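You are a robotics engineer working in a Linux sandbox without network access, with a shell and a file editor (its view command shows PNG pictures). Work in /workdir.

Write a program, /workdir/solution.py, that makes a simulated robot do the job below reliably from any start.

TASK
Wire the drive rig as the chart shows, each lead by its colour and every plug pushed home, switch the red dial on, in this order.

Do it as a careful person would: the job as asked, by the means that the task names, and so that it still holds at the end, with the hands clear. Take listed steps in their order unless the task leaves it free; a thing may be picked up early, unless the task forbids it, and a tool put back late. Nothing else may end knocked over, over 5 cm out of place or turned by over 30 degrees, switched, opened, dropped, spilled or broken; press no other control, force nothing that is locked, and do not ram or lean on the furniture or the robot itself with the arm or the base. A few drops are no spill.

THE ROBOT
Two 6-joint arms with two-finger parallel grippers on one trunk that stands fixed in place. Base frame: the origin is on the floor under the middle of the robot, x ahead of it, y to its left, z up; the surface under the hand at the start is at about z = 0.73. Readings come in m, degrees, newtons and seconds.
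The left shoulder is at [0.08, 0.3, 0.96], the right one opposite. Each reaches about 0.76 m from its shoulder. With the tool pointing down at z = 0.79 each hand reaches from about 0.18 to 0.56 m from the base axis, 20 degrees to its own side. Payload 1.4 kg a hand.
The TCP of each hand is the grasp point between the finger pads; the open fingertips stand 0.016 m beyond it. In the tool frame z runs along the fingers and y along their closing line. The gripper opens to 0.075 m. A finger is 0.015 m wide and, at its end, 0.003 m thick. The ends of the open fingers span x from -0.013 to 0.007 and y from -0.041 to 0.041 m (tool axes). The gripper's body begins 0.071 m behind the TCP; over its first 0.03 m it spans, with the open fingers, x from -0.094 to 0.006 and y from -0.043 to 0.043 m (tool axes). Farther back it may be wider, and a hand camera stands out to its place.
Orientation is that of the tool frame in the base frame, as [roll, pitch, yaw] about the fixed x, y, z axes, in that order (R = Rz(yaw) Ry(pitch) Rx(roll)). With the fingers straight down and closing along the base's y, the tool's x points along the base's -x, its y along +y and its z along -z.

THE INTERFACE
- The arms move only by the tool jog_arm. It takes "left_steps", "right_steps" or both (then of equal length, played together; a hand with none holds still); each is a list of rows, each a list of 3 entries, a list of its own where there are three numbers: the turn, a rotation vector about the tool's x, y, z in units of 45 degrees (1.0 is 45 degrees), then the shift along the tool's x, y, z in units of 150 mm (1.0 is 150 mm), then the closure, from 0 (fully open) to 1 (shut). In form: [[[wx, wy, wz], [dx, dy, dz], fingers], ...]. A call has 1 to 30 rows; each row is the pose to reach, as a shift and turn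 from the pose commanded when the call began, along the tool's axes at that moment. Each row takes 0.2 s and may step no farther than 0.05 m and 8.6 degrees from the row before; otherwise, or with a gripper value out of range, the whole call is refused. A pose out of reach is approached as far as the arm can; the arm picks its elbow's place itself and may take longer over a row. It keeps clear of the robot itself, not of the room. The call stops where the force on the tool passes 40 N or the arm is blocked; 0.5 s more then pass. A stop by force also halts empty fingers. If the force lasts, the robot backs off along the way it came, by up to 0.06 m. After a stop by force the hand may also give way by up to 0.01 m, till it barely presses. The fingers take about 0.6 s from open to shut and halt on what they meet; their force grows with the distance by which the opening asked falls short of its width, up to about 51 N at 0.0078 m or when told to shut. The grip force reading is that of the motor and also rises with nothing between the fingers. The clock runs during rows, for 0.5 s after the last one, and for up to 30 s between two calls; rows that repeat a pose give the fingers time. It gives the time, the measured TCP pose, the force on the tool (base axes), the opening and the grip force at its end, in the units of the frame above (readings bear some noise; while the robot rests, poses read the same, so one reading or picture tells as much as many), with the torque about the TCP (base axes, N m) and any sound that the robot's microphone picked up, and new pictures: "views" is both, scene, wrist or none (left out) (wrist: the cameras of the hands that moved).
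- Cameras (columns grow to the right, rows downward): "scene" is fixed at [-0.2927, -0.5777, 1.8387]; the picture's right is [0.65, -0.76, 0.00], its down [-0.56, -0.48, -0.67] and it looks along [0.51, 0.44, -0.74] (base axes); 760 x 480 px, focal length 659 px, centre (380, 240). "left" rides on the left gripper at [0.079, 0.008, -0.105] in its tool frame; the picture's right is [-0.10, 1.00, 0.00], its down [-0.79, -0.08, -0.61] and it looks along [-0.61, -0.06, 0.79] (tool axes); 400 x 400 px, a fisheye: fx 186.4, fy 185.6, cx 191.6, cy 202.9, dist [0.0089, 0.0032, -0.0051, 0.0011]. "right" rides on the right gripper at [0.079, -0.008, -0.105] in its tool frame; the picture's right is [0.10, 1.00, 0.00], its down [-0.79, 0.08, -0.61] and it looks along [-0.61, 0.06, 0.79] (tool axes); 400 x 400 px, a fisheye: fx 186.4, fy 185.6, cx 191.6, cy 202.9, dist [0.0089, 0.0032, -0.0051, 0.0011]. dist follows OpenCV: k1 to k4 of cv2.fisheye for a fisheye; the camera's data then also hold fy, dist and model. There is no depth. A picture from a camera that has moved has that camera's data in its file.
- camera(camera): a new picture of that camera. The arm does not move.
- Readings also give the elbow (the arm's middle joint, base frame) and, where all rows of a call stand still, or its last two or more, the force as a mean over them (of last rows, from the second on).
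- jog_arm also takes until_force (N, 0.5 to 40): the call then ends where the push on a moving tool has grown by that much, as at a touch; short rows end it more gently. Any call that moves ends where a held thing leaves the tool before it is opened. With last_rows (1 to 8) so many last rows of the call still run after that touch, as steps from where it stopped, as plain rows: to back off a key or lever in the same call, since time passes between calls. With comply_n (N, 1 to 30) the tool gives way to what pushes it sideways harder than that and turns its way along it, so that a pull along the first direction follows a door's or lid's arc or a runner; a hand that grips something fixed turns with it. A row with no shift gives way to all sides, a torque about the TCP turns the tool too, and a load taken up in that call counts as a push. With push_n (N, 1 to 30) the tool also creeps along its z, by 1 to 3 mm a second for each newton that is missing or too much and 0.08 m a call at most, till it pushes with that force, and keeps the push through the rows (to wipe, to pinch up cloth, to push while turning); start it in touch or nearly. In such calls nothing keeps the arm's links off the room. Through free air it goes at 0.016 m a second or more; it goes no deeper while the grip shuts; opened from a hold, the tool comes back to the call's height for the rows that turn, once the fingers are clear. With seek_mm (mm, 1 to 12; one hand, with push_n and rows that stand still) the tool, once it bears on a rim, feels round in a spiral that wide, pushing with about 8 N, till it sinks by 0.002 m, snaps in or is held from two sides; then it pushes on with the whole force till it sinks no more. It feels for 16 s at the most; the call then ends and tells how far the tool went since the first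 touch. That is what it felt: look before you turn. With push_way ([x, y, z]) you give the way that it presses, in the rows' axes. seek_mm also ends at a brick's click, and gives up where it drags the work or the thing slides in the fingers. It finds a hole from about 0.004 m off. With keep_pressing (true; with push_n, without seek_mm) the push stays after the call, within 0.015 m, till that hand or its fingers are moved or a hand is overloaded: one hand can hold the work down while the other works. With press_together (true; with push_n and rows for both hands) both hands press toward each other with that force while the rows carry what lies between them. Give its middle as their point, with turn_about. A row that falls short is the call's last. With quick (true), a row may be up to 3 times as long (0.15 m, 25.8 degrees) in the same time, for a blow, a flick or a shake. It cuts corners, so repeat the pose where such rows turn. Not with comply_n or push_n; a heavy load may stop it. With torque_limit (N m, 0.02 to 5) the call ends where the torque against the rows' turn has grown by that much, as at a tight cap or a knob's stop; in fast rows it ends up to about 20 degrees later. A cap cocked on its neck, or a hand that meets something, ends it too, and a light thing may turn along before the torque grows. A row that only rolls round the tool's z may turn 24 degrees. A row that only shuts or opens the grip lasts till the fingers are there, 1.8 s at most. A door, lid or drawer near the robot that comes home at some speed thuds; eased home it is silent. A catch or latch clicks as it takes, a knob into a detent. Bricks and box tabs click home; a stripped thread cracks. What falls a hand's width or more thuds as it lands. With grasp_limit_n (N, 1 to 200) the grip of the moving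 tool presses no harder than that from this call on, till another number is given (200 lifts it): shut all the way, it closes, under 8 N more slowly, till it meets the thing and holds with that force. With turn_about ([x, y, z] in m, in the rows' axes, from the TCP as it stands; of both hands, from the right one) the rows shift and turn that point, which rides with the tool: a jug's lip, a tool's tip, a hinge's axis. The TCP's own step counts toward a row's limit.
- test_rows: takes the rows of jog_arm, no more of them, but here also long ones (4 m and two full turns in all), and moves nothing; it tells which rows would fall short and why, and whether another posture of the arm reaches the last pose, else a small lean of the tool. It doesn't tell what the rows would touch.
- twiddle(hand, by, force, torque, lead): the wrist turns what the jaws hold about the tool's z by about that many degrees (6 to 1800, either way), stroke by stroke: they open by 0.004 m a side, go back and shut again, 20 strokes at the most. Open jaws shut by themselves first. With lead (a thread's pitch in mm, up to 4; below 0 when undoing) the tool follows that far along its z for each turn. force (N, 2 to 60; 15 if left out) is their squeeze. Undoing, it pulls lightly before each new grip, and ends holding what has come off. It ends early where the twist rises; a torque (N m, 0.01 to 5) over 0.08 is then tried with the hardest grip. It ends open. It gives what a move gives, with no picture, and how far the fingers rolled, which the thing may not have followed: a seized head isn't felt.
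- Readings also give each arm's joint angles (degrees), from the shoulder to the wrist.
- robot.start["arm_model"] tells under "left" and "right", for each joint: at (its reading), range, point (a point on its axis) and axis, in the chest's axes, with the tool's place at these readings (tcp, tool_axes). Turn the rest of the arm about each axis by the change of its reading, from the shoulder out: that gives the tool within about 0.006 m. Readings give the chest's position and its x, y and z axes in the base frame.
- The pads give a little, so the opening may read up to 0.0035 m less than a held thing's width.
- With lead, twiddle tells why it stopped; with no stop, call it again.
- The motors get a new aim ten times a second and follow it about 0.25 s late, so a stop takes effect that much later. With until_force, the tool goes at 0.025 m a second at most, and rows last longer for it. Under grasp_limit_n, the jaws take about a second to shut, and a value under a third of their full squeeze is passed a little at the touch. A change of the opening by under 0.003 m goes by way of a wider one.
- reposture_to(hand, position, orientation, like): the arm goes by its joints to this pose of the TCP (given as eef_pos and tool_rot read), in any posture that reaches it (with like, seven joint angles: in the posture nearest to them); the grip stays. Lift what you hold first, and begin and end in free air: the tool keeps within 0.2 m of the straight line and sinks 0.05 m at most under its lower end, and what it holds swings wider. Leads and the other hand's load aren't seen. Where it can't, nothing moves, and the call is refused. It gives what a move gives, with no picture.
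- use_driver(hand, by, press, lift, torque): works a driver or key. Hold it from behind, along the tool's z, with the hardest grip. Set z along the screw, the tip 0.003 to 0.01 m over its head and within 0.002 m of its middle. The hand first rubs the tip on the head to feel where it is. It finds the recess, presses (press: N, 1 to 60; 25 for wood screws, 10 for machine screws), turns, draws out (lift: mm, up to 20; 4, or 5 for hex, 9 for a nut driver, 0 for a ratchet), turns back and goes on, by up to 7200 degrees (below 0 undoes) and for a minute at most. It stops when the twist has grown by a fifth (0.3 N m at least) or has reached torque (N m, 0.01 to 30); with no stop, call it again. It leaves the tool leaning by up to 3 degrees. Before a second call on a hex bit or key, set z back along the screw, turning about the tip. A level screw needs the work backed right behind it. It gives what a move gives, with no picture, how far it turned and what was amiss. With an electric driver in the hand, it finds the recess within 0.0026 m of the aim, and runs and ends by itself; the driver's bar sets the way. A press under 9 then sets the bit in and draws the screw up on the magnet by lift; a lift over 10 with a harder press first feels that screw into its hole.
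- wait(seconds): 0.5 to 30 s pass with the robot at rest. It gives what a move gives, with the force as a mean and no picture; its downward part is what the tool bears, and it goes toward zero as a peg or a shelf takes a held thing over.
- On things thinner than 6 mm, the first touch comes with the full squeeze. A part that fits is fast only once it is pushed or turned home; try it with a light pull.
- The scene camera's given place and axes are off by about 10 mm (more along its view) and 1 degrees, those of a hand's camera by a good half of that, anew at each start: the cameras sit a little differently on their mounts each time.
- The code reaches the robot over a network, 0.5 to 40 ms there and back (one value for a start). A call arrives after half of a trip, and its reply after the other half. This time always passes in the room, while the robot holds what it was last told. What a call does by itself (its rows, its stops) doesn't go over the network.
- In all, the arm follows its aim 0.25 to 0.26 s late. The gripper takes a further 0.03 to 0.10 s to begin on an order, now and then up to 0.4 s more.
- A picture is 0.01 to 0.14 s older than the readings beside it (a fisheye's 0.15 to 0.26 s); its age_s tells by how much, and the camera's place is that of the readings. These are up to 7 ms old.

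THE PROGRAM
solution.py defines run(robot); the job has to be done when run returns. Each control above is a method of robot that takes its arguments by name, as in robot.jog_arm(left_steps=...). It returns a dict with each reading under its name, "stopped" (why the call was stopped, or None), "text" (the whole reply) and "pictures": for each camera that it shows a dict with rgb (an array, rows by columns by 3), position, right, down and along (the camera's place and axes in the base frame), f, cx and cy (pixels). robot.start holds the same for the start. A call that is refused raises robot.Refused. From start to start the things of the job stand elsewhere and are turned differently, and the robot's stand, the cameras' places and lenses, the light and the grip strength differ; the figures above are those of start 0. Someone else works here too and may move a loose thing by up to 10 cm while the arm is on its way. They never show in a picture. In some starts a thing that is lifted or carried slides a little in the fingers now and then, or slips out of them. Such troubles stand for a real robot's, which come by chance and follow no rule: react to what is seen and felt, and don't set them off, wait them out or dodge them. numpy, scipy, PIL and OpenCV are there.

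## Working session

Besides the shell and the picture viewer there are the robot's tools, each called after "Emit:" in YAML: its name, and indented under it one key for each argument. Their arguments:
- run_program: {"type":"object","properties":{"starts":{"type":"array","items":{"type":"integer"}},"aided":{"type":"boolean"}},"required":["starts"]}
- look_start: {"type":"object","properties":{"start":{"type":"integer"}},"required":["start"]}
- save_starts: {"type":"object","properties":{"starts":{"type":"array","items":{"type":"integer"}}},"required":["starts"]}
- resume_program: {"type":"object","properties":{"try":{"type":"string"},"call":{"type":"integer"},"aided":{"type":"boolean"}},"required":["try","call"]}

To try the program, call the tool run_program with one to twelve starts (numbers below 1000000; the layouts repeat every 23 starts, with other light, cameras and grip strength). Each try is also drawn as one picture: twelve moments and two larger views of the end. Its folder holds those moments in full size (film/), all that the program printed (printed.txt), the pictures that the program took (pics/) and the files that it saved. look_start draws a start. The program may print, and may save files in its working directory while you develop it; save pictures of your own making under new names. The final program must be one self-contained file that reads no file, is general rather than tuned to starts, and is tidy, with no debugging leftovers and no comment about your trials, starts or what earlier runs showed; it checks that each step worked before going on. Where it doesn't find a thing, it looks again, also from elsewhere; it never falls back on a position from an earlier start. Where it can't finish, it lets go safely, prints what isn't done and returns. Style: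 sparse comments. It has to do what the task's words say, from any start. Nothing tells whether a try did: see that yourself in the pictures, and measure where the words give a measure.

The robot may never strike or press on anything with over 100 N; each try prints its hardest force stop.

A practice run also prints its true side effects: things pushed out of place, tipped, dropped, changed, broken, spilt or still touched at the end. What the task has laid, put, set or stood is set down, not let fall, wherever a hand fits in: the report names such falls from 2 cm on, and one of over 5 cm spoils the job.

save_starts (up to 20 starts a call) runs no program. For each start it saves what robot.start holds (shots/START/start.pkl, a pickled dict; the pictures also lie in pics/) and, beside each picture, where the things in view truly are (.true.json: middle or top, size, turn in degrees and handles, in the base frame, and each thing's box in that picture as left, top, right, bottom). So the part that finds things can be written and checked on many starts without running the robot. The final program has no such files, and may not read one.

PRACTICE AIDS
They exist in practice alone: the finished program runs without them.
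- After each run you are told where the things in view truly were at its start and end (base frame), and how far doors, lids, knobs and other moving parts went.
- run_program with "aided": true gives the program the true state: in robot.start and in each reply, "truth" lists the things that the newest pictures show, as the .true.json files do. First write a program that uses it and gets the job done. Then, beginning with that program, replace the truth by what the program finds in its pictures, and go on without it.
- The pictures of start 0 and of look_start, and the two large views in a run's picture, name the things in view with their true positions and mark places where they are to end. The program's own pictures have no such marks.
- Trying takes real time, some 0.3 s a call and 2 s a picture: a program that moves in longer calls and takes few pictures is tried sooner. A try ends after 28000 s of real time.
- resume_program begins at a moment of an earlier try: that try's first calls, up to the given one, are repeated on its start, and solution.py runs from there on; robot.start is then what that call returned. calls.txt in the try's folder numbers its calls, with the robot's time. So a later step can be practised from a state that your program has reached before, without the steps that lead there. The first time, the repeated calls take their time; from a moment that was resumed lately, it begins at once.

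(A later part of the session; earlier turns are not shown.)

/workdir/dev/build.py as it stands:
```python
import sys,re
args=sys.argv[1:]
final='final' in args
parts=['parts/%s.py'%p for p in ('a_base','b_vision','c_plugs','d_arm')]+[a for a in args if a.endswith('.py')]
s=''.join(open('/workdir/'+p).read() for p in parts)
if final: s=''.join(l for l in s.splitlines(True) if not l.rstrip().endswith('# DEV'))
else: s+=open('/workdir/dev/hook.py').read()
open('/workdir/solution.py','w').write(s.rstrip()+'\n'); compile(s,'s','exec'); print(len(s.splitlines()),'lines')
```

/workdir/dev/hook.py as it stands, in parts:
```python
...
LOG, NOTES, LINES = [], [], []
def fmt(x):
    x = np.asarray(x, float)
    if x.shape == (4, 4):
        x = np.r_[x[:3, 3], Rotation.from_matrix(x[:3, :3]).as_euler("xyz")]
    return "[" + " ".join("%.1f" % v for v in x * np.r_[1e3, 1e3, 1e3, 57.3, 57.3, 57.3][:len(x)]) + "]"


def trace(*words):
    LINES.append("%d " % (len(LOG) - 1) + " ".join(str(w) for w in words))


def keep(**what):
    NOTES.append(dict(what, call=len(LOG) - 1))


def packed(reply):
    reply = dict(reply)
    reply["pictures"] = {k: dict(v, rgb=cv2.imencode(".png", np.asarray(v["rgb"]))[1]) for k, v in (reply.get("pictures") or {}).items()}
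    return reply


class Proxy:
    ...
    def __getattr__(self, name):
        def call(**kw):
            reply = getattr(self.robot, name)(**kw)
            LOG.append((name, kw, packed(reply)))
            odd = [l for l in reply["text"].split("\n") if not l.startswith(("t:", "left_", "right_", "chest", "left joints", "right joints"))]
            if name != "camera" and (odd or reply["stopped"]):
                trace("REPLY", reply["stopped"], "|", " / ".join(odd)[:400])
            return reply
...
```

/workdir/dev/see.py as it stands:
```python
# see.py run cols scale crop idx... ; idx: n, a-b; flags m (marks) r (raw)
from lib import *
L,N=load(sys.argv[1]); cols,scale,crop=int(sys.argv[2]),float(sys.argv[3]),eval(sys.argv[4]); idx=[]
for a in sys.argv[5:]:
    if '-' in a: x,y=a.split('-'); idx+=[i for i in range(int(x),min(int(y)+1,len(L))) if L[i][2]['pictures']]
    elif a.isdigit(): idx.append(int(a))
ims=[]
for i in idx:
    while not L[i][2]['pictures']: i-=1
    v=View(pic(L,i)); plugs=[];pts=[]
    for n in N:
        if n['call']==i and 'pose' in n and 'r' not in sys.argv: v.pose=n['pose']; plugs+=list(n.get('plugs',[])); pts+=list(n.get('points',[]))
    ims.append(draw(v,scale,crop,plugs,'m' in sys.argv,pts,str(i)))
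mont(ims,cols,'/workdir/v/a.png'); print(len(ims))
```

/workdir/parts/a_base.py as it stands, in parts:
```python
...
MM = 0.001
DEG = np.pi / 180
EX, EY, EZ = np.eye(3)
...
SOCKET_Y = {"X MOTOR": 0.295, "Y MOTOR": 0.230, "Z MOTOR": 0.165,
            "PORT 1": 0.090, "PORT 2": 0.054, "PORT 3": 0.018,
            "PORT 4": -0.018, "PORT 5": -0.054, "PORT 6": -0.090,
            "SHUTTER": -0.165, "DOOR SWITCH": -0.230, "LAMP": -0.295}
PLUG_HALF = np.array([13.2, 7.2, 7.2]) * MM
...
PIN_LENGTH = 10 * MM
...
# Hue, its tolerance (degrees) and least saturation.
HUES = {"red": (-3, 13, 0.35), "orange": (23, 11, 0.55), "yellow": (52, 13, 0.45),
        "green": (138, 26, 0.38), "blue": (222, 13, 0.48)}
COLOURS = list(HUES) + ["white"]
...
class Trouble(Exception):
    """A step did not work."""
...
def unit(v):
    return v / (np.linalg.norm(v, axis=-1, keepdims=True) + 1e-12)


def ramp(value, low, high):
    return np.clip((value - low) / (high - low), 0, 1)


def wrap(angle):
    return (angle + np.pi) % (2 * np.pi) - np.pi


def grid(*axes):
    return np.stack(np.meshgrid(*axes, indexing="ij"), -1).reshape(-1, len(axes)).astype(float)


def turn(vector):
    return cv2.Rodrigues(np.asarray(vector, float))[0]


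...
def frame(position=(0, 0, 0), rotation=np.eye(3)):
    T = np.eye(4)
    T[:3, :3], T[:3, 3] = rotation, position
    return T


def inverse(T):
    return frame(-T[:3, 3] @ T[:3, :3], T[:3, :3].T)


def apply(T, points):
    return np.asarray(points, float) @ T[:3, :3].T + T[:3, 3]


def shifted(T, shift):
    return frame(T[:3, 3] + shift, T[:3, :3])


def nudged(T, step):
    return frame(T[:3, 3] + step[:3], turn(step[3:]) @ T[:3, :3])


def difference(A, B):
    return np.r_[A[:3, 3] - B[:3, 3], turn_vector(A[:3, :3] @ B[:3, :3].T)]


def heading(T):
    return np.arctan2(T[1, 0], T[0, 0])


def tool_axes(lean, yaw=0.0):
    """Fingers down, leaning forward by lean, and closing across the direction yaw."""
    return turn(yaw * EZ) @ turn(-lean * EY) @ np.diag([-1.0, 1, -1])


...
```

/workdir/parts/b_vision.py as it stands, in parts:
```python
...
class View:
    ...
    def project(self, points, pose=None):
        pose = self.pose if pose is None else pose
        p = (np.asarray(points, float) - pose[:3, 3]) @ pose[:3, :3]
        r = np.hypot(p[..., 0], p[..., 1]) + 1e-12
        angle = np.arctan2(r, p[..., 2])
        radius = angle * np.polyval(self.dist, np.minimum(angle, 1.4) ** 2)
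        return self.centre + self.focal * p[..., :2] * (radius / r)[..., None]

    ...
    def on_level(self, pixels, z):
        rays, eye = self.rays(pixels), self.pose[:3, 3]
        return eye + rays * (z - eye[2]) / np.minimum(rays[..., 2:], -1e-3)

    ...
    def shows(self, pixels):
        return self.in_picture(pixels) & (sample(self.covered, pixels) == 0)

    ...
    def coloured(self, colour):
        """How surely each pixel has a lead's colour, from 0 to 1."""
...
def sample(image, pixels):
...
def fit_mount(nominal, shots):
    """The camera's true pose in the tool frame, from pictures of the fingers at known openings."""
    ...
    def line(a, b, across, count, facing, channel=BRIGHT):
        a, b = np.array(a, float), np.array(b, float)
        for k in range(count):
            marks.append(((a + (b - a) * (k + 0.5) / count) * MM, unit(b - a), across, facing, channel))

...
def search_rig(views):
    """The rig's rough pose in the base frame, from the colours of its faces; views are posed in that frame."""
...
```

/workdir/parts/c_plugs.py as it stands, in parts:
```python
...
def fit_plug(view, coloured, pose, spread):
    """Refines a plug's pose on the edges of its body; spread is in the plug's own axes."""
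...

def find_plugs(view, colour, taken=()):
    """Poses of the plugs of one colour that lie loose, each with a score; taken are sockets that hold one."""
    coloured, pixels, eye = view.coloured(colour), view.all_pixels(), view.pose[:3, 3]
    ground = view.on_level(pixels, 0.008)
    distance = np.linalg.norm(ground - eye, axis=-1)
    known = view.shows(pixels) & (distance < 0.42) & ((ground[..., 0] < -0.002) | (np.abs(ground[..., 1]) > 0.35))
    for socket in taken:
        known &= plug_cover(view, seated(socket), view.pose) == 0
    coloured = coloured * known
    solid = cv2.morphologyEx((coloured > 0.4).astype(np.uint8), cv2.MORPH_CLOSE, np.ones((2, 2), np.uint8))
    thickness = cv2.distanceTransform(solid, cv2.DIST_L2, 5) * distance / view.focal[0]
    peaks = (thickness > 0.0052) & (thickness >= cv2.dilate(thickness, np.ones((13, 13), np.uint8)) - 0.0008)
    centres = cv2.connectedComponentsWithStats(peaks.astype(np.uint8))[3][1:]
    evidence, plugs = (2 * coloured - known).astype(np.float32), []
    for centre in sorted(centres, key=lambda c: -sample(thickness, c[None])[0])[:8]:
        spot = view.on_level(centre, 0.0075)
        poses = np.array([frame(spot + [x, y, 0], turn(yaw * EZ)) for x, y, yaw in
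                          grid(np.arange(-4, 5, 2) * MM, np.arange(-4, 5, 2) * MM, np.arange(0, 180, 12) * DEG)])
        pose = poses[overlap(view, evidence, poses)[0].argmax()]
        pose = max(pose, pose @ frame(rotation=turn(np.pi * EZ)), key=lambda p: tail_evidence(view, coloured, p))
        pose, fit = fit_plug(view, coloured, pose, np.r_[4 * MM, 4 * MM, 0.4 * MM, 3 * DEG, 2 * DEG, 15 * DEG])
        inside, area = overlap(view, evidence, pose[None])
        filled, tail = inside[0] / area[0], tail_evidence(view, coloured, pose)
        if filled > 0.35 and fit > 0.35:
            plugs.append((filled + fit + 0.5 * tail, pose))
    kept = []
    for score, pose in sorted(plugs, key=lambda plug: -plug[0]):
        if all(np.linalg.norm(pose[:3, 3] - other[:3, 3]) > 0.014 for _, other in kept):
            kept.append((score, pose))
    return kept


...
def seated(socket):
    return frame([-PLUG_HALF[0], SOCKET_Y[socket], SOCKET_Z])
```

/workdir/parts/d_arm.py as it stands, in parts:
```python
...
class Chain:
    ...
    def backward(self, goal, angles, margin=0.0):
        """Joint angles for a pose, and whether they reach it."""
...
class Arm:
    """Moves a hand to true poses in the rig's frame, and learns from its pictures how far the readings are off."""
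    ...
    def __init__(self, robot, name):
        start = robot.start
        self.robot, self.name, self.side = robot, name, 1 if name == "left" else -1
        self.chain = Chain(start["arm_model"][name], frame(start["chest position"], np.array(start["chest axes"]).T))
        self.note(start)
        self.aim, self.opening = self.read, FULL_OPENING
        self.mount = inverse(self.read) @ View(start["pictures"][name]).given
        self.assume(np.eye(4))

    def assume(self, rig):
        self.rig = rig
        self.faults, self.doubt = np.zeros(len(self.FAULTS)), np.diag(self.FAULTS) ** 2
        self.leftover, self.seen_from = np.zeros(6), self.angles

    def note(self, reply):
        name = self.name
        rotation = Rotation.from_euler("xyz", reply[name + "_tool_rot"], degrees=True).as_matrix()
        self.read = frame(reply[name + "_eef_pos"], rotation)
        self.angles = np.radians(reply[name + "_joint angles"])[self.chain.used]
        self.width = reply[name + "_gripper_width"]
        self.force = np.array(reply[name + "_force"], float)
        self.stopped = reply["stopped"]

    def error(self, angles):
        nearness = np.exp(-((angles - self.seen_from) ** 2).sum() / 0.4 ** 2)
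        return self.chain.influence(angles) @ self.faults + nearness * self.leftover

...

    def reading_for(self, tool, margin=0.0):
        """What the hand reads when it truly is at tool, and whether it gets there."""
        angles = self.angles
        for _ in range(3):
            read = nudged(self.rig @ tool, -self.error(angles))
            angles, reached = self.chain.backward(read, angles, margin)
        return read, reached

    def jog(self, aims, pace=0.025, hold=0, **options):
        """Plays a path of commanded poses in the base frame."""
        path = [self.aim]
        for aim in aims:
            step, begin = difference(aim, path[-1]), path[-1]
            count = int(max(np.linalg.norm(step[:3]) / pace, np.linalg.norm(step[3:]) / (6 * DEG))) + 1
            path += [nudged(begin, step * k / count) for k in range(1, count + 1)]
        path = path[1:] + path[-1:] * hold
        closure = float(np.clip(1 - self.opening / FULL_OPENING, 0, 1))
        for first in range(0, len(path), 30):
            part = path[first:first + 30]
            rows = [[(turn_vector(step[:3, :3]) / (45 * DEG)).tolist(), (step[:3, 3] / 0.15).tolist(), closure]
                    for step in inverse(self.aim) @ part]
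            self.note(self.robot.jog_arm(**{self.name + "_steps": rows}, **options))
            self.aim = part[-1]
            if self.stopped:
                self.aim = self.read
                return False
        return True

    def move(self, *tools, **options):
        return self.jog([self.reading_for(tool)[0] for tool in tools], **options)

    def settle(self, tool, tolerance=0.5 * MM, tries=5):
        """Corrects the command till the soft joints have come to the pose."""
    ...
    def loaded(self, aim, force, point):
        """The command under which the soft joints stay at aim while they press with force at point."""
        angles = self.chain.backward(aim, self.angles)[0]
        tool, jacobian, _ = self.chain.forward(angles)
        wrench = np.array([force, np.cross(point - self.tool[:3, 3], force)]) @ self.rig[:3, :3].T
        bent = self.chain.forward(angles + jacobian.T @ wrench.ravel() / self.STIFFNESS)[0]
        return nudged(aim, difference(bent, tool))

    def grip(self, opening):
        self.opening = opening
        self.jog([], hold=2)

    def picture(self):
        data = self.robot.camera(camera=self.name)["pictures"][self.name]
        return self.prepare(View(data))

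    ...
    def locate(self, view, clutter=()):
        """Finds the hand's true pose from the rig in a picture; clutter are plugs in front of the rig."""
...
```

```bash
cd /workdir && python - <<'EOF'
p='dev/hook.py'; s=open(p).read()
s=s.replace('"left joints", "right joints"))]','"left joints", "right joints", "stops so far", "stopped in"))]')
open(p,'w').write(s)
p='parts/d_arm.py'; s=open(p).read()
s=s.replace('''        self.stopped = reply["stopped"]
''','''        self.stopped = reply["stopped"]
        self.heard += " ".join(line for line in reply["text"].splitlines() if line.startswith("heard"))
''').replace('''        self.note(start)
''','''        self.heard = ""
        self.note(start)
''')
s=s.replace('''    def jog(self,''','''    def reaches(self, tool):
        angles = self.chain.home
        for _ in range(2):
            read = nudged(self.rig @ tool, -self.error(angles))
            farther = shifted(read, 0.012 * unit((read[:3, 3] - self.chain.points[0]) * [1, 1, 0]))
            angles, reached = self.chain.backward(farther, angles, 4 * DEG)
        return reached

    def jog(self,''')
s=s.replace('''    def reading_for(self, tool, margin=0.0):
        """What the hand reads when it truly is at tool, and whether it gets there."""''','''    def reading_for(self, tool):
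        """What the hand reads when it truly is at tool."""''').replace('''            angles, reached = self.chain.backward(read, angles, margin)
        return read, reached''','''            angles = self.chain.backward(read, angles)[0]
        return read''').replace("self.reading_for(tool)[0]","self.reading_for(tool)")
open(p,'w').write(s)
p='parts/c_plugs.py'; s=open(p).read()
s=s.replace("def find_plugs(view, colour, taken=()):","def find_plugs(view, colour, taken=(), expected=()):")
s=s.replace("known = view.shows(pixels) & (distance < 0.42) & ((ground[..., 0] < -0.002) | (np.abs(ground[..., 1]) > 0.35))",
"known = view.shows(pixels) & (distance < 0.36) & (ground[..., 0] < -0.002) & (np.abs(ground[..., 1]) < 0.395) & (ground[..., 0] > -0.21)")
s=s.replace("""    for centre in sorted(centres, key=lambda c: -sample(thickness, c[None])[0])[:8]:
        spot = view.on_level(centre, 0.0075)
""","""    spots = [view.on_level(centre, 0.0075) for centre in sorted(centres, key=lambda c: -sample(thickness, c[None])[0])[:8]]
    spots += [pose[:3, 3] * [1, 1, 0] + 0.0075 * EZ for pose in expected if sample(known.astype(np.uint8), view.project(pose[None, :3, 3]))[0]]
    for spot in spots:
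""").replace("filled > 0.35 and","filled > 0.15 and")
open(p,'w').write(s)
p='parts/a_base.py'; s=open(p).read()
s=s.replace('''HUES = {"red": (-3, 13, 0.35), "orange": (23, 11, 0.55), "yellow": (52, 13, 0.45),
        "green": (138, 26, 0.38), "blue": (222, 13, 0.48)}''','''HUES = {"red": (-6, 15, 0.22), "orange": (22, 12, 0.3), "yellow": (53, 14, 0.25),
        "green": (138, 26, 0.25), "blue": (223, 13, 0.4)}''')
open(p,'w').write(s)
EOF
cat > parts/f_job.py <<'EOF'
# ---------------------------------------------------------------- what lies on the mat

LEANS = np.array([27, 36, 16]) * DEG
CARRY_HEIGHT = 0.052


def grasp_pose(plug, lean):
    yaw = heading(plug)
    tip = turn(-lean * EY) @ [-7 * MM, 0, -16 * MM]
    return frame(plug[:3, 3] * [1, 1, 0] + turn(yaw * EZ) @ ([-7 * MM, 0, 2 * MM] - tip), tool_axes(lean, yaw))


def hover_pose(plug, lean):
    return shifted(grasp_pose(plug, lean), 0.075 * EZ)


def apart(a, b):
    return np.linalg.norm(a[:2, 3] - b[:2, 3])


def lying(x, y):
    return frame([x, y, 7.5 * MM])


class Mat:
    """Where the loose plugs and the cords were last seen, and which sockets hold a plug."""

    CELL = 0.003

    def __init__(self):
        self.sightings = {colour: [] for colour in COLOURS}
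        self.plugged = {}
        self.cells = np.stack(np.meshgrid(np.arange(-0.21, -0.01, self.CELL), np.arange(-0.39, 0.39, self.CELL),
                                          0.005, indexing="ij"), -1)[:, :, 0]
        self.cords = {colour: np.zeros(self.cells.shape[:2], bool) for colour in COLOURS}

    def update(self, view):
        eye, pixels = view.pose[:3, 3], view.project(self.cells)
        seen = view.shows(pixels) & (np.linalg.norm(self.cells - eye, axis=-1) < 0.3)
        for colour, old in self.sightings.items():
            self.cords[colour][seen] = sample(view.coloured(colour), pixels)[seen] > 0.5
            new = [(score * min(1, 0.22 / np.linalg.norm(pose[:3, 3] - eye)), pose)
                   for score, pose in find_plugs(view, colour, self.plugged, [pose for _, pose in old])]
            kept = []
            for trust, pose in old:
                again = [(t, p) for t, p in new if apart(p, pose) < 0.015]
                if again and again[0][0] < 0.85 * trust and apart(again[0][1], pose) < 0.004:
                    kept.append((0.95 * trust, pose))
                    new = [(t, p) for t, p in new if p is not again[0][1]]
                elif not again:
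                    plain = view.shows(view.project(apply(pose, grid(*[[-1, 1]] * 3) * PLUG_HALF))).all()
                    missed = plain and np.linalg.norm(pose[:3, 3] - eye) < 0.27
                    kept.append((trust * (0.5 if missed else 1), pose))
            self.sightings[colour] = sorted([s for s in kept + new if s[0] > 0.5], key=lambda s: -s[0])[:4]

    def loose(self, colour):
        count = 2 - list(self.plugged.values()).count(colour)
        return [pose for _, pose in self.sightings[colour][:count]]

    def forget(self, colour, plug):
        self.sightings[colour] = [s for s in self.sightings[colour] if apart(s[1], plug) > 0.015]

    def room(self, spots, colour):
        """Free width beside each place for a plug, with the plugs and cords of the other leads in mind."""
        things = [self.cells[self.cords[other]][:, :2] for other in COLOURS if other != colour]
        things += [apply(pose, grid([-0.02, 0, 0.02], [-0.007, 0.007], [0]))[:, :2]
                   for other in COLOURS if other != colour for pose in self.loose(other)]
        things += [grid(np.arange(-0.1, 0, 0.01), [SOCKET_Y[socket]]) for socket in self.plugged]
        off = np.abs(np.vstack(things + [[[1, 1]]]) - spots[:, None])
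        return np.hypot(2 * np.maximum(off[..., 0] - 0.02, 0), off[..., 1]).min(1)


# ---------------------------------------------------------------- the job

class Job:
    def __init__(self, robot):
        self.arms = [Arm(robot, "left"), Arm(robot, "right")]
        self.mat, self.chart, self.working = Mat(), {}, list(self.arms)
        self.reach = {}

    def calibrate(self, arm):
        shots = []
        for opening in (0.06, 0.02):
            arm.opening = opening
            arm.move(frame([0.33, arm.side * 0.17, 0.815], tool_axes(-8 * DEG)), hold=3)
            shots.append((arm.picture(), arm.width))
        nominal = arm.mount  # DEV
        arm.mount = fit_mount(arm.mount, shots)
        trace("mount", fmt(difference(arm.mount, nominal)))  # DEV

    def find_rig(self):
        views = []
        for arm in self.arms:
            self.calibrate(arm)
            arm.move(frame([0.37, arm.side * 0.13, 0.88], tool_axes(20 * DEG)), hold=2)
            views.append(arm.picture())
        rig = search_rig(views)
        trace("rig", fmt(rig))  # DEV
        for arm, view in zip(self.arms, views):
            arm.assume(rig)
            self.mat.update(arm.locate(view))

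    def use(self, arm):
        for other in self.working:
            if other is not arm:
                other.jog([frame([0.36, other.side * 0.42, 0.9], tool_axes(15 * DEG))], pace=0.045)
        self.working = [arm]

    def look(self, arm, held=None):
        clutter = [seated(socket) for socket in self.mat.plugged] + ([] if held is None else [arm.tool @ held])
        view = arm.locate(arm.picture(), clutter)
        keep(pose=view.pose, tool=arm.tool, plugged=dict(self.mat.plugged), hand=arm.name, mount=arm.mount, width=arm.width, held=held)  # DEV
        return view

    def look_from(self, arm, tool):
        self.use(arm)
        arm.opening = 0.03
        arm.move(tool, pace=0.04, hold=2)
        view = self.look(arm)
        self.mat.update(view)
        keep(pose=view.pose, plugs=[p for c in COLOURS for p in self.mat.loose(c)])  # DEV
        return view

    def grips(self, plug):
        """Which arm reaches a plug's pose at which lean."""
        key = tuple(np.round(plug.ravel(), 3))
        if key not in self.reach:
            self.reach[key] = np.array([arm.reaches(grasp_pose(plug, lean)) for lean in LEANS for arm in self.arms])
        return self.reach[key]

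    def places(self, colour):
        """Places where a plug can be set down, and what speaks against each."""
        places = []
        for x in (-0.06, -0.1):
            spots = grid([x], np.arange(-0.375, 0.376, 0.005))
            room = self.mat.room(spots, colour)
            for first in range(0, len(spots), 5):
                best = first + room[first:first + 5].argmax()
                if room[best] > 0.012:
                    places.append((lying(*spots[best]), 4 * ramp(room[best], 0.03, 0.012) ** 2 + 10 * (-0.06 - x)))
        return places

    def next_move(self, colour):
        """The first of the fewest moves that walk a lead to its sockets without dragging it."""
        sockets = sorted(self.chart[colour], key=SOCKET_Y.get)
        loose = sorted(self.mat.loose(colour), key=lambda pose: pose[1, 3])
        places = self.places(colour)
        poses = [seated(socket) for socket in sockets] + loose + [pose for pose, _ in places]
        xy, grips = np.array(poses)[:, :2, 3], np.array([self.grips(pose) for pose in poses])
        grip_cost = np.where(grips[:, None] & grips, np.repeat([0, 0.3, 0.4], 2), np.inf)
        carry = 1 + grip_cost.min(2) + np.r_[0, 0, [np.inf] * len(loose), [cost for _, cost in places]]
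        carry[:2] = np.inf
        span, order = np.linalg.norm(xy[:, None] - xy, axis=2), xy[:, 1] - xy[:, None, 1]
        strain = (np.maximum(span - 0.22, 0) / 0.06) ** 2 + 3 * (order < 0) + 50 * (np.abs(order) < 0.033)
        togo = np.full(span.shape, np.inf)
        togo[0, 1] = 0
        for _ in range(8):
            after = togo + strain
            togo = np.minimum(togo, np.minimum((carry[:, :, None] + after).min(1), (after[:, None] + carry).min(2)))
        free = iter(range(2, 4))
        a, b = [k if socket in self.mat.plugged else next(free) for k, socket in enumerate(sockets)]
        options = np.array([carry[a] + after[:, b], carry[b] + after[a]])
        if not np.isfinite(options.min()):
            raise Trouble(f"no hand reaches the {colour} lead")
        which, to = np.unravel_index(options.argmin(), options.shape)
        source = (a, b)[which]
        side = (self.arms[0].rig @ poses[source])[1, 3] + (self.arms[0].rig @ poses[to])[1, 3]
        lean, arm = divmod((grip_cost[source, to] - 0.5 * side * np.tile([1, -1], len(LEANS))).argmin(), 2)
        trace("plan", colour, "cost %.2f" % options.min(), fmt(poses[source]), "->", fmt(poses[to]), self.arms[arm].name, lean)  # DEV
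        return self.arms[arm], LEANS[lean], poses[source], sockets[to] if to < 2 else poses[to]

    def clearing_move(self, colour):
        """A move that takes another lead's plug from where this lead's cord will hang."""
        lines = np.array([SOCKET_Y[socket] for socket in self.chart[colour] if socket not in self.mat.plugged])
        for other in COLOURS:
            for plug in self.mat.loose(other) if other != colour else []:
                if np.abs(lines - plug[1, 3]).min() < 0.024 and plug[0, 3] > -0.15:
                    mates = [mate for mate in self.mat.loose(other) if mate is not plug]
                    spots = grid([-0.06], plug[1, 3] + np.arange(-0.1, 0.101, 0.004))
                    room = np.minimum(self.mat.room(spots, other), np.abs(spots[:, 1:] - lines).min(1) - 0.004)
                    for mate in mates:
                        room = np.minimum(room, (spots[:, 1] - mate[1, 3]) * np.sign(plug[1, 3] - mate[1, 3]) - 0.008)
                    goal = np.mean([SOCKET_Y[socket] for socket in self.chart[other]])
                    cost = 4 * ramp(room, 0.03, 0.0) + 8 * np.abs(spots[:, 1] - plug[1, 3]) + 2 * np.abs(spots[:, 1] - goal)
                    place = lying(*spots[cost.argmin()])
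                    both = self.grips(plug) & self.grips(place)
                    if both.any():
                        side = (self.arms[0].rig @ plug)[1, 3]
                        lean, arm = divmod((np.where(both, np.repeat([0, 0.3, 0.4], 2), np.inf) - side * np.tile([1, -1], len(LEANS))).argmin(), 2)
                        trace("clear", other, fmt(plug), "->", fmt(place), self.arms[arm].name, lean)  # DEV
                        return other, self.arms[arm], LEANS[lean], plug, place

    def pick(self, arm, lean, colour, plug):
        self.look_from(arm, hover_pose(plug, lean))
        near = [pose for pose in self.mat.loose(colour) if apart(pose, plug) < 0.025
                and abs(wrap(heading(pose) - heading(plug))) < 25 * DEG]
        if not near:
            raise Trouble(f"the {colour} plug is not where it was")
        plug = near[0]
        trace("hover", fmt(plug))  # DEV
        arm.move(shifted(grasp_pose(plug, lean), 0.022 * EZ), pace=0.02, hold=2)
        view = self.look(arm)
        plug, fit = fit_plug(view, view.coloured(colour), plug, np.r_[1 * MM, 2 * MM, 0.3 * MM, 1 * DEG, 1 * DEG, 3 * DEG])
        trace("near", fmt(plug), "%.2f" % fit)  # DEV
        keep(pose=view.pose, plugs=[plug])  # DEV
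        grasp = grasp_pose(plug, lean)
        arm.move(shifted(grasp, 0.015 * EZ), grasp, pace=0.008, hold=1)
        arm.settle(grasp, 1.2 * MM, 3)
        arm.grip(0)
        view = self.look(arm)
        plug, fit = fit_plug(view, view.coloured(colour), plug, np.r_[0.5 * MM, 3 * MM, 0.3 * MM, 2 * DEG, 1 * DEG, 4 * DEG])
        held = inverse(arm.tool) @ plug
        trace("gripped", arm.width, fmt(plug), "held", fmt(held), "%.2f" % fit, truth(colour, plug))  # DEV
        keep(pose=view.pose, plugs=[plug])  # DEV
        if not 0.0125 < arm.width < 0.0158:
            self.let_go(arm)
            raise Trouble(f"the fingers did not close well on the {colour} plug")
        self.mat.forget(colour, plug)
        return held

    def carry(self, arm, held, goal):
        here = arm.tool @ held
        lane = min(goal[0, 3], -0.075)
        over = [shifted(here, (CARRY_HEIGHT - here[2, 3]) * EZ), frame([min(here[0, 3], lane), here[1, 3], CARRY_HEIGHT]),
                frame([lane, goal[1, 3], CARRY_HEIGHT])]
        arm.move(*[pose @ inverse(held) for pose in over + [goal]], hold=2)

    def check_hold(self, arm, colour, held):
        if arm.width < 0.011:
            raise Trouble(f"the {colour} plug slipped out")
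        view = self.look(arm, held)
        plug, fit = fit_plug(view, view.coloured(colour), arm.tool @ held, np.r_[0.4 * MM, 1 * MM, 1 * MM, 1 * DEG, 4 * DEG, 1 * DEG])
        keep(pose=view.pose, plugs=[plug])  # DEV
        trace("hold", arm.width, fmt(plug), "slid", fmt(difference(plug, arm.tool @ held)), "%.2f" % fit, truth(colour, plug))  # DEV
        return inverse(arm.tool) @ plug

    def let_go(self, arm):
        arm.jog([arm.read])
        arm.grip(0.026)
        tool = arm.tool
        arm.move(shifted(tool, [-0.004, 0, 0.03]), pace=0.015)
        self.look_from(arm, frame([min(tool[0, 3], -0.07), tool[1, 3], 0.1], tool[:3, :3]))

    def set_down(self, arm, colour, held, place):
        self.carry(arm, held, shifted(place, 0.03 * EZ))
        held = self.check_hold(arm, colour, held)
        arm.move(place @ inverse(held), pace=0.01, hold=1)
        self.mat.sightings[colour].append((1.0, place))
        self.let_go(arm)

    def insert(self, arm, colour, held, socket):
        home = seated(socket)
        ready = shifted(home, -(PIN_LENGTH + 4 * MM) * EX)
        self.carry(arm, held, shifted(ready, -0.008 * EX))
        for attempt in range(5):
            held = self.check_hold(arm, colour, held)
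            arm.move(ready @ inverse(held), pace=0.006, hold=1)
            for _ in range(3):
                arm.settle(ready @ inverse(held), 0.5 * MM, 3)
                held = self.check_hold(arm, colour, held)
                miss = apply(arm.tool @ held, (PLUG_HALF[0] + PIN_LENGTH) * EX) - home[:3, 3]
                if np.linalg.norm(miss[1:]) < 0.8 * MM:
                    break
            arm.heard = ""
            forward = arm.rig[:3, 0]
            touch = shifted(arm.aim, 0.009 * forward - arm.rig[:3, :3] @ (miss * [0, 1, 1]))
            arm.jog([touch], pace=0.003)
            forces = [1, 3, 6, 9, 11, 13, 15, 15, 10, 5]
            arm.jog([arm.loaded(shifted(touch, 0.004 * forward), force * EX, home[:3, 3]) for force in forces] + [shifted(touch, 0.006 * forward)], pace=0.048, hold=1)
            self.check_hold(arm, colour, held)
            trace("pushed", attempt, arm.heard, fmt(arm.tool @ held))  # DEV
            if "snap" in arm.heard:
                self.mat.plugged[socket] = colour
                self.let_go(arm)
                return
            arm.move(shifted(ready, -0.004 * EX) @ inverse(held), pace=0.006, hold=2)
        raise Trouble(f"the {colour} plug does not go into {socket}")

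    def wire(self, colour):
        for _ in range(10):
            if all(socket in self.mat.plugged for socket in self.chart[colour]):
                return
            lead, arm, lean, plug, goal = self.clearing_move(colour) or (colour, *self.next_move(colour))
            try:
                held = self.pick(arm, lean, lead, plug)
            except Trouble as trouble:
                trace("TROUBLE", trouble)  # DEV
                continue
            if isinstance(goal, str):
                self.insert(arm, lead, held, goal)
            else:
                self.set_down(arm, lead, held, goal)


def run(robot):
    job = Job(robot)
    job.find_rig()
    job.chart = {"white": ("PORT 2", "Z MOTOR"), "yellow": ("PORT 4", "DOOR SWITCH"), "green": ("PORT 1", "X MOTOR"),
                 "red": ("PORT 3", "Y MOTOR"), "orange": ("PORT 6", "LAMP"), "blue": ("PORT 5", "SHUTTER")}
    for colour in job.chart:
        job.wire(colour)
EOF
python - <<'EOF'
p='/workdir/dev/hook.py'; s=open(p).read()
s=s.replace('''def packed(''','''def true_rig(start):
    Y = dict(red=(.367, .303), yellow=(.233, .169), green=(.099, .035), orange=(-.035, -.099), white=(-.169, -.233), blue=(-.303, -.367))
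    A, B = [], []
    for c, ys in Y.items():
        T = sorted([t["centre"] for t in start.get("truth", []) if t["name"] == c + " plug"], key=lambda p: -p[1])
        if len(T) == 2:
            A += ys; B += T
    if len(A) < 4:
        return None
    k = np.polyfit(A, np.array(B)[:, :2], 1)
    return frame([*k[1], 0.738], turn(np.arctan2(-k[0, 0], k[0, 1]) * EZ)) @ frame([0.0588, 0, 0])


def truth(colour, plug):
    rig = true_rig(LOG[0][2])
    T = [t for t in LOG[-1][2].get("truth") or [] if t["name"] == colour + " plug"]
    if rig is None or not T:
        return ""
    t = min(T, key=lambda t: np.linalg.norm(apply(inverse(rig), t["centre"]) - plug[:3, 3]))
    return "ERR " + fmt(plug[:3, 3] - apply(inverse(rig), t["centre"])) + " true yaw %.0f pitch %d" % (t["yaw"] - 90 - heading(rig) / DEG, 90 - t["tilt"])


def packed(''')
open(p,'w').write(s)
EOF
python dev/build.py parts/f_job.py
```

```text
1067 lines
```

Emit:
run_program:
  starts: [0]
  aided: true

```text
start 0: the program ran to its end; ended at 132 s after 110 calls; force stops 0; side effects: none; picture: runs/011_start0/film.png
truly, at the start (base frame, m): green lead middle [0.303, 0.057, 0.741]; green plug middle [0.41, 0.092, 0.745], turned 91.0 degrees; green plug middle [0.412, 0.028, 0.745], turned 91.0 degrees; red lead middle [0.296, 0.325, 0.741]; red plug middle [0.404, 0.36, 0.745], turned 91.0 degrees; red plug middle [0.405, 0.296, 0.745], turned 91.0 degrees; white lead middle [0.31, -0.21, 0.741]; white plug middle [0.417, -0.176, 0.745], turned 91.0 degrees; white plug middle [0.419, -0.24, 0.745], turned 91.0 degrees; blue lead middle [0.313, -0.345, 0.741]; blue plug middle [0.42, -0.31, 0.745], turned 91.0 degrees; blue plug middle [0.422, -0.374, 0.745], turned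 91.0 degrees; yellow lead middle [0.3, 0.191, 0.741]; yellow plug middle [0.407, 0.226, 0.745], turned 91.0 degrees; yellow plug middle [0.409, 0.162, 0.745], turned 91.0 degrees; orange lead middle [0.306, -0.076, 0.741]
truly, at the end (base frame, m): green lead middle [0.303, 0.049, 0.741]; green plug middle [0.41, 0.092, 0.745], turned 91.0 degrees; green plug middle [0.413, 0.001, 0.745], turned 87.0 degrees; red lead middle [0.296, 0.325, 0.741]; red plug middle [0.404, 0.36, 0.745], turned 91.0 degrees; red plug middle [0.405, 0.296, 0.745], turned 91.0 degrees; white lead middle [0.364, 0.114, 0.767]; white plug middle [0.454, 0.159, 0.772], turned -87.0 degrees; white plug middle [0.455, 0.048, 0.771], turned 90.0 degrees; blue lead middle [0.313, -0.345, 0.741]; blue plug middle [0.42, -0.31, 0.745], turned 91.0 degrees; blue plug middle [0.422, -0.374, 0.745], turned 91.0 degrees; yellow lead middle [0.299, 0.198, 0.741]; yellow plug middle [0.407, 0.226, 0.745], turned 91.0 degrees; yellow plug middle [0.406, 0.191, 0.745], turned 96.0 degrees; orange lead middle [0.307, -0.085, 0.741]
Traceback (most recent call last):
  File "solution.py", line 1061, in run
    job(Proxy(robot))
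    ~~~^^^^^^^^^^^^^^
  File "solution.py", line 987, in run
    job.wire(colour)
    ~~~~~~~~^^^^^^^^
  File "solution.py", line 969, in wire
    lead, arm, lean, plug, goal = self.clearing_move(colour) or (colour, *self.next_move(colour))
                                                                          ~~~~~~~~~~~~~~^^^^^^^^
  File "solution.py", line 850, in next_move
    raise Trouble(f"no hand reaches the {colour} lead")
<run_path>.Trouble: no hand reaches the yellow lead

calls 111 real 194 cpu 19
```

```bash
cd /workdir; grep -v "settle\|locate\|hover\|near\|hold" runs/011_start0/trace.txt | cut -c1-170
```

```text
4 mount [-4.2 1.3 7.5 -0.5 -0.4 0.4]
10 mount [1.1 -0.8 -1.5 -0.5 0.0 0.2]
12 rig [482.1 4.8 738.0 0.0 0.0 0.6]
12 clear yellow [-57.6 169.4 7.5 0.3 0.2 0.2] -> [-60.0 197.4 7.5 0.0 0.0 0.0] left 0
21 gripped 0.0143 [-58.2 169.0 7.6 1.0 -0.7 -2.9] held [-2.6 -0.5 13.6 -179.6 -26.7 -178.5] 0.61 ERR [0.3 -0.1 -0.4] true yaw -2 pitch 0
29 clear green [-58.7 34.6 7.5 0.2 -0.2 -0.2] -> [-60.0 6.6 7.5 0.0 0.0 0.0] left 0
37 gripped 0.0143 [-58.7 34.2 7.5 -0.2 -0.4 -3.2] held [-2.2 -0.4 14.3 179.1 -26.5 -178.5] 0.23 ERR [0.1 -0.8 -0.5] true yaw -0 pitch 0
45 plan white cost 6.02 [-57.4 -235.7 7.3 1.7 1.6 -11.7] -> [-13.2 54.0 33.2 0.0 0.0 0.0] right 0
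54 gripped 0.0141 [-58.8 -232.9 7.6 -0.7 0.0 -2.0] held [-1.0 -0.0 13.8 179.8 -27.2 179.1] 0.59 ERR [0.6 0.1 -0.4] true yaw -2 pitch 0
61 REPLY None | heard: snap
62 pushed 0 heard: snap [-14.5 54.4 33.1 -0.8 0.9 1.0]
67 plan white cost 2.00 [-58.4 -168.5 7.5 -0.1 0.4 1.5] -> [-60.0 145.0 7.5 0.0 0.0 0.0] right 0
69 TROUBLE the white plug is not where it was
69 plan white cost 1.00 [-48.6 -138.1 7.4 -0.7 0.5 -26.2] -> [-13.2 165.0 33.2 0.0 0.0 0.0] left 0
78 gripped 0.0143 [-48.7 -139.7 8.0 1.8 -0.9 -26.9] held [-2.4 -0.0 13.2 -178.5 -26.0 -178.9] 0.68 ERR [0.4 -0.4 0.0] true yaw -206 pitch 0
87 REPLY None | heard: snap
88 pushed 0 heard: snap [-12.9 165.0 33.4 0.3 -0.2 -0.3]
93 clear orange [-58.3 -34.7 7.5 1.6 0.2 1.5] -> [-60.0 -74.7 7.5 0.0 0.0 0.0] right 0
102 gripped 0.0143 [-58.3 -34.9 7.7 -0.8 -0.2 0.5] held [-2.4 -0.0 14.0 179.6 -26.9 179.4] 0.78 
110 Traceback (most recent call last):
  File "solution.py", line 1061, in run
    job(Proxy(robot))
    ~~~^^^^^^^^^^^^^^
  File "solution.py", line 987, in run
    job.wire(colour)
    ~~~~~~~~^^^^^^^^
  File "solution.py", line 969, in wire
    lead, arm, lean, plug, goal = self.clearing_move(colour) or (colour, *self.next_move(colour))
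                                                                          ~~~~~~~~~~~~~~^^^^^^^^
  File "solution.py", line 850, in next_move
    raise Trouble(f"no hand reaches the {colour} lead")
<run_path>.Trouble: no hand reaches the yellow lead
```

```bash
cd /workdir && python dev/see.py 11 3 1.25 None 29 56 67 69 93 110; grep "hold" runs/011_start0/trace.txt | cut -c1-170
```

```text
6
23 hold 0.0143 [-62.7 198.2 38.7 0.5 -1.0 -0.6] slid [-0.0 0.3 0.2 0.1 -1.4 -0.7] 0.59 ERR [0.0 0.0 0.7] true yaw 1 pitch 1
39 hold 0.0143 [-63.1 7.7 36.6 0.1 2.0 -0.1] slid [0.0 -0.0 -0.0 -0.0 1.4 0.0] 0.27 ERR [0.4 -0.4 0.6] true yaw 3 pitch 1
56 hold 0.0141 [-35.8 52.6 31.8 -0.1 1.1 0.9] slid [0.1 -0.1 0.2 0.1 0.8 0.6] 0.76 ERR [1.5 0.1 -0.2] true yaw -0 pitch 1
59 hold 0.0141 [-27.4 53.4 33.0 -0.4 0.8 0.8] slid [-0.0 0.0 -0.1 -0.1 0.8 0.7] 0.76 ERR [0.9 0.1 -0.0] true yaw -1 pitch -1
62 hold 0.0141 [-14.6 54.3 32.7 -0.7 -1.1 0.7] slid [-0.1 -0.1 -0.4 0.1 -2.0 -0.2] 0.41 ERR [0.7 0.4 -1.3] true yaw -1 pitch 0
80 hold 0.0143 [-37.6 165.6 36.0 -0.3 1.4 -0.8] slid [0.1 0.5 0.4 -0.3 1.2 -0.8] 0.65 ERR [0.9 0.1 -0.0] true yaw -179 pitch 1
85 hold 0.0141 [-26.5 165.5 32.8 0.2 -0.0 0.0] slid [0.1 -0.0 -0.1 0.2 -0.2 0.0] 0.63 ERR [1.1 0.3 -0.2] true yaw -178 pitch 0
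88 hold 0.0141 [-12.9 165.0 33.1 -0.1 -0.9 -0.8] slid [0.0 0.0 -0.2 -0.4 -0.7 -0.5] 0.41 ERR [0.6 0.1 -0.9] true yaw -178 pitch 0
104 hold 0.0143 [-63.9 -73.8 39.6 0.1 0.8 -0.4] slid [-0.1 0.2 -0.2 -0.0 0.5 -0.3] 0.73 
```

View /workdir/v/a.png

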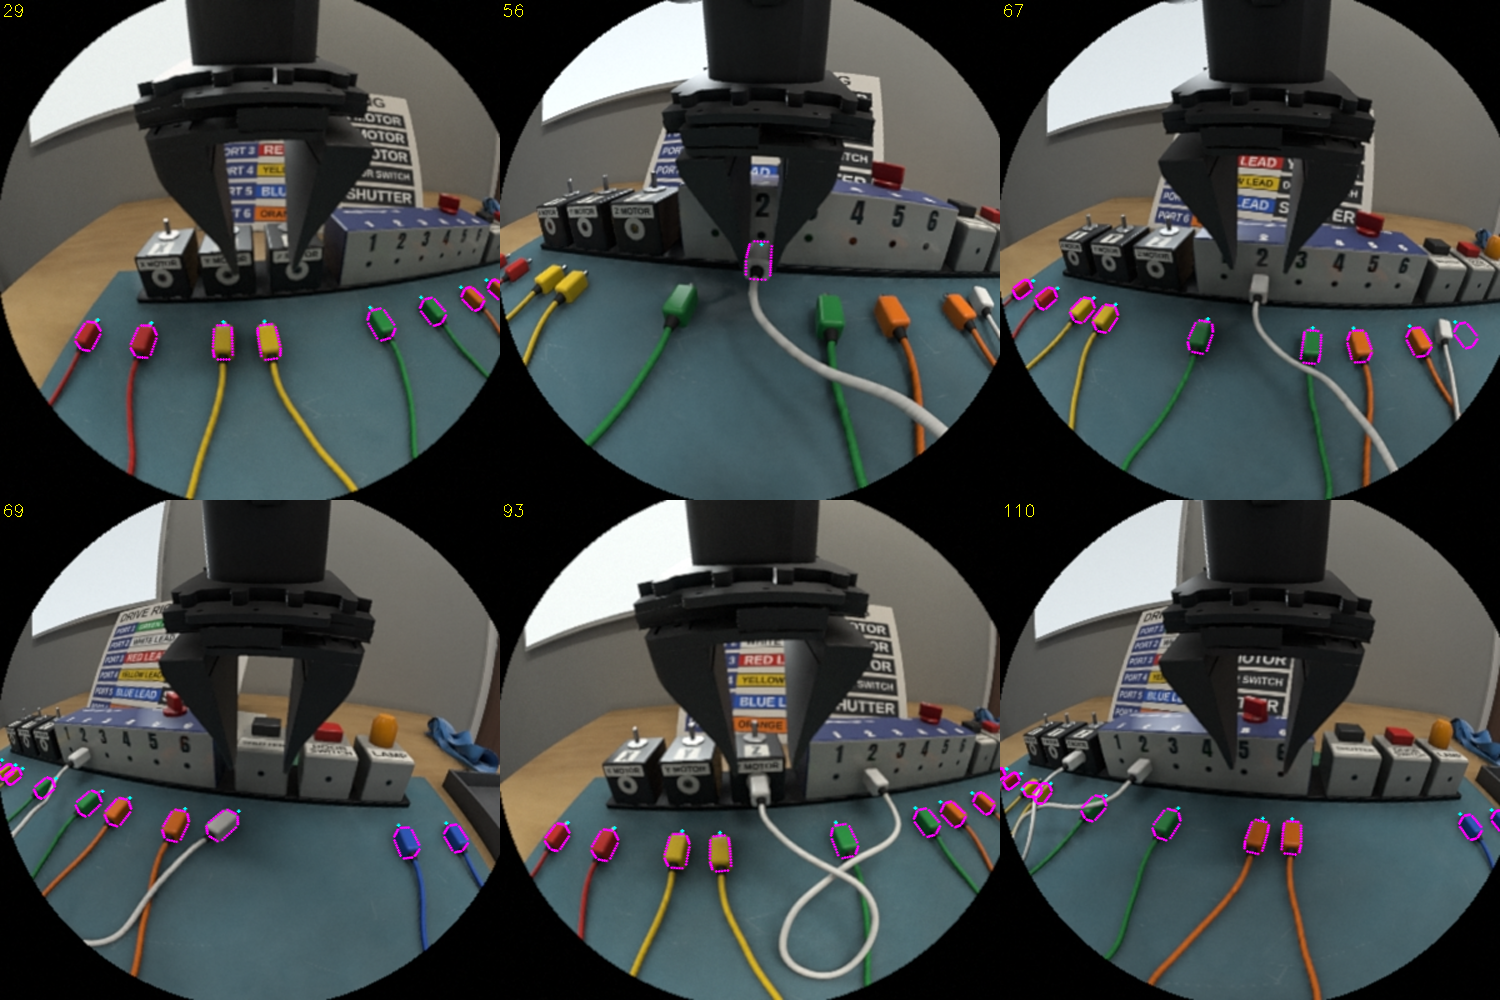

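```bash
cd /workdir && python - <<'EOF'
p='parts/f_job.py'; s=open(p).read()
s=s.replace("if again and again[0][0] < 0.85 * trust and apart(again[0][1], pose) < 0.004:\n                    kept.append((0.95 * trust, pose))","if again and np.linalg.norm(pose[:3, 3] - eye) > 0.24:\n                    kept.append((trust, pose))")
s=s.replace("new = [(t, p) for t, p in new if p is not again[0][1]]","new = [(t, p) for t, p in new if apart(p, pose) >= 0.015]")
s=s.replace("3 * (order < 0)","20 * (order < 0)")
s=s.replace("np.arange(-0.1, 0.101, 0.004)","np.arange(-0.12, 0.121, 0.004)")
open(p,'w').write(s)
EOF
python dev/build.py parts/f_job.py
```

```text
1067 lines
```

Emit:
run_program:
  starts: [0,1]
  aided: true

```text
start 0: the program ran to its end; ended at 228 s after 211 calls; force stops 0; side effects: white lead b is still touched; picture: runs/012_start0/film.png
truly, at the start (base frame, m): green lead middle [0.303, 0.057, 0.741]; green plug middle [0.41, 0.092, 0.745], turned 91.0 degrees; green plug middle [0.412, 0.028, 0.745], turned 91.0 degrees; red lead middle [0.296, 0.325, 0.741]; red plug middle [0.404, 0.36, 0.745], turned 91.0 degrees; red plug middle [0.405, 0.296, 0.745], turned 91.0 degrees; white lead middle [0.31, -0.21, 0.741]; white plug middle [0.417, -0.176, 0.745], turned 91.0 degrees; white plug middle [0.419, -0.24, 0.745], turned 91.0 degrees; blue lead middle [0.313, -0.345, 0.741]; blue plug middle [0.42, -0.31, 0.745], turned 91.0 degrees; blue plug middle [0.422, -0.374, 0.745], turned 91.0 degrees; yellow lead middle [0.3, 0.191, 0.741]; yellow plug middle [0.407, 0.226, 0.745], turned 91.0 degrees; yellow plug middle [0.409, 0.162, 0.745], turned 91.0 degrees; orange lead middle [0.306, -0.076, 0.741]
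truly, at the end (base frame, m): green lead middle [0.304, 0.056, 0.741]; green plug middle [0.411, 0.092, 0.745], turned 88.0 degrees; green plug middle [0.412, 0.002, 0.745], turned 84.0 degrees; red lead middle [0.296, 0.325, 0.741]; red plug middle [0.404, 0.36, 0.745], turned 91.0 degrees; red plug middle [0.405, 0.296, 0.745], turned 91.0 degrees; white lead middle [0.348, 0.101, 0.754]; white plug middle [0.454, 0.159, 0.771], turned 92.0 degrees; white plug middle [0.455, 0.047, 0.771], turned 95.0 degrees; blue lead middle [0.313, -0.345, 0.741]; blue plug middle [0.42, -0.31, 0.745], turned 91.0 degrees; blue plug middle [0.422, -0.374, 0.745], turned 91.0 degrees; yellow lead middle [0.3, 0.199, 0.741]; yellow plug middle [0.407, 0.226, 0.745], turned 91.0 degrees; yellow plug middle [0.407, 0.19, 0.745], turned 95.0 degrees; orange lead middle [0.306, -0.076, 0.741]
Traceback (most recent call last):
  File "solution.py", line 1061, in run
    job(Proxy(robot))
    ~~~^^^^^^^^^^^^^^
  File "solution.py", line 987, in run
    job.wire(colour)
    ~~~~~~~~^^^^^^^^
  File "solution.py", line 976, in wire
    self.insert(arm, lead, held, goal)
    ~~~~~~~~~~~^^^^^^^^^^^^^^^^^^^^^^^
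  File "solution.py", line 963, in insert
    raise Trouble(f"the {colour} plug does not go into {socket}")
<run_path>.Trouble: the white plug does not go into PORT 2

calls 212 real 372 cpu 19

start 1: the program ran to its end; ended at 358 s after 331 calls; force stops 2, the hardest at 40 N; side effects: white lead b is still touched; yellow lead a is still touched; picture: runs/012_start1/film.png
truly, at the start (base frame, m): green lead middle [0.312, 0.123, 0.741]; green plug middle [0.421, 0.154, 0.745], turned 89.0 degrees; green plug middle [0.42, 0.09, 0.745], turned 89.0 degrees; red lead middle [0.315, 0.391, 0.741]; red plug middle [0.424, 0.422, 0.745], turned 89.0 degrees; red plug middle [0.423, 0.358, 0.745], turned 89.0 degrees; white lead middle [0.31, -0.145, 0.741]; white plug middle [0.418, -0.114, 0.745], turned 89.0 degrees; white plug middle [0.418, -0.178, 0.745], turned 89.0 degrees; blue lead middle [0.308, -0.279, 0.741]; blue plug middle [0.417, -0.248, 0.745], turned 89.0 degrees; blue plug middle [0.416, -0.312, 0.745], turned 89.0 degrees; yellow lead middle [0.314, 0.257, 0.741]; yellow plug middle [0.422, 0.288, 0.745], turned 89.0 degrees; yellow plug middle [0.422, 0.224, 0.745], turned 89.0 degrees; orange lead middle [0.311, -0.011, 0.741]
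truly, at the end (base frame, m): green lead middle [0.314, 0.117, 0.741]; green plug middle [0.422, 0.154, 0.745], turned 87.0 degrees; green plug middle [0.421, 0.062, 0.745], turned 83.0 degrees; red lead middle [0.315, 0.391, 0.741]; red plug middle [0.424, 0.422, 0.745], turned 89.0 degrees; red plug middle [0.424, 0.358, 0.745], turned 90.0 degrees; white lead middle [0.373, 0.106, 0.765]; white plug middle [0.469, 0.219, 0.771], turned 91.0 degrees; white plug middle [0.462, 0.037, 0.784], turned 89.0 degrees; blue lead middle [0.309, -0.279, 0.741]; blue plug middle [0.417, -0.248, 0.745], turned 89.0 degrees; blue plug middle [0.417, -0.312, 0.745], turned 90.0 degrees; yellow lead middle [0.359, 0.031, 0.754]; yellow plug middle [0.449, 0.037, 0.769], turned 89.0 degrees; yellow plug middle [0.436, -0.09, 0.746], turned 59.0 degrees; orange lead middle [0.313, -0.019, 0.741]
Traceback (most recent call last):
  File "solution.py", line 1061, in run
    job(Proxy(robot))
    ~~~^^^^^^^^^^^^^^
  File "solution.py", line 987, in run
    job.wire(colour)
    ~~~~~~~~^^^^^^^^
  File "solution.py", line 976, in wire
    self.insert(arm, lead, held, goal)
    ~~~~~~~~~~~^^^^^^^^^^^^^^^^^^^^^^^
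  File "solution.py", line 963, in insert
    raise Trouble(f"the {colour} plug does not go into {socket}")
<run_path>.Trouble: the yellow plug does not go into PORT 4

calls 332 real 576 cpu 31
```

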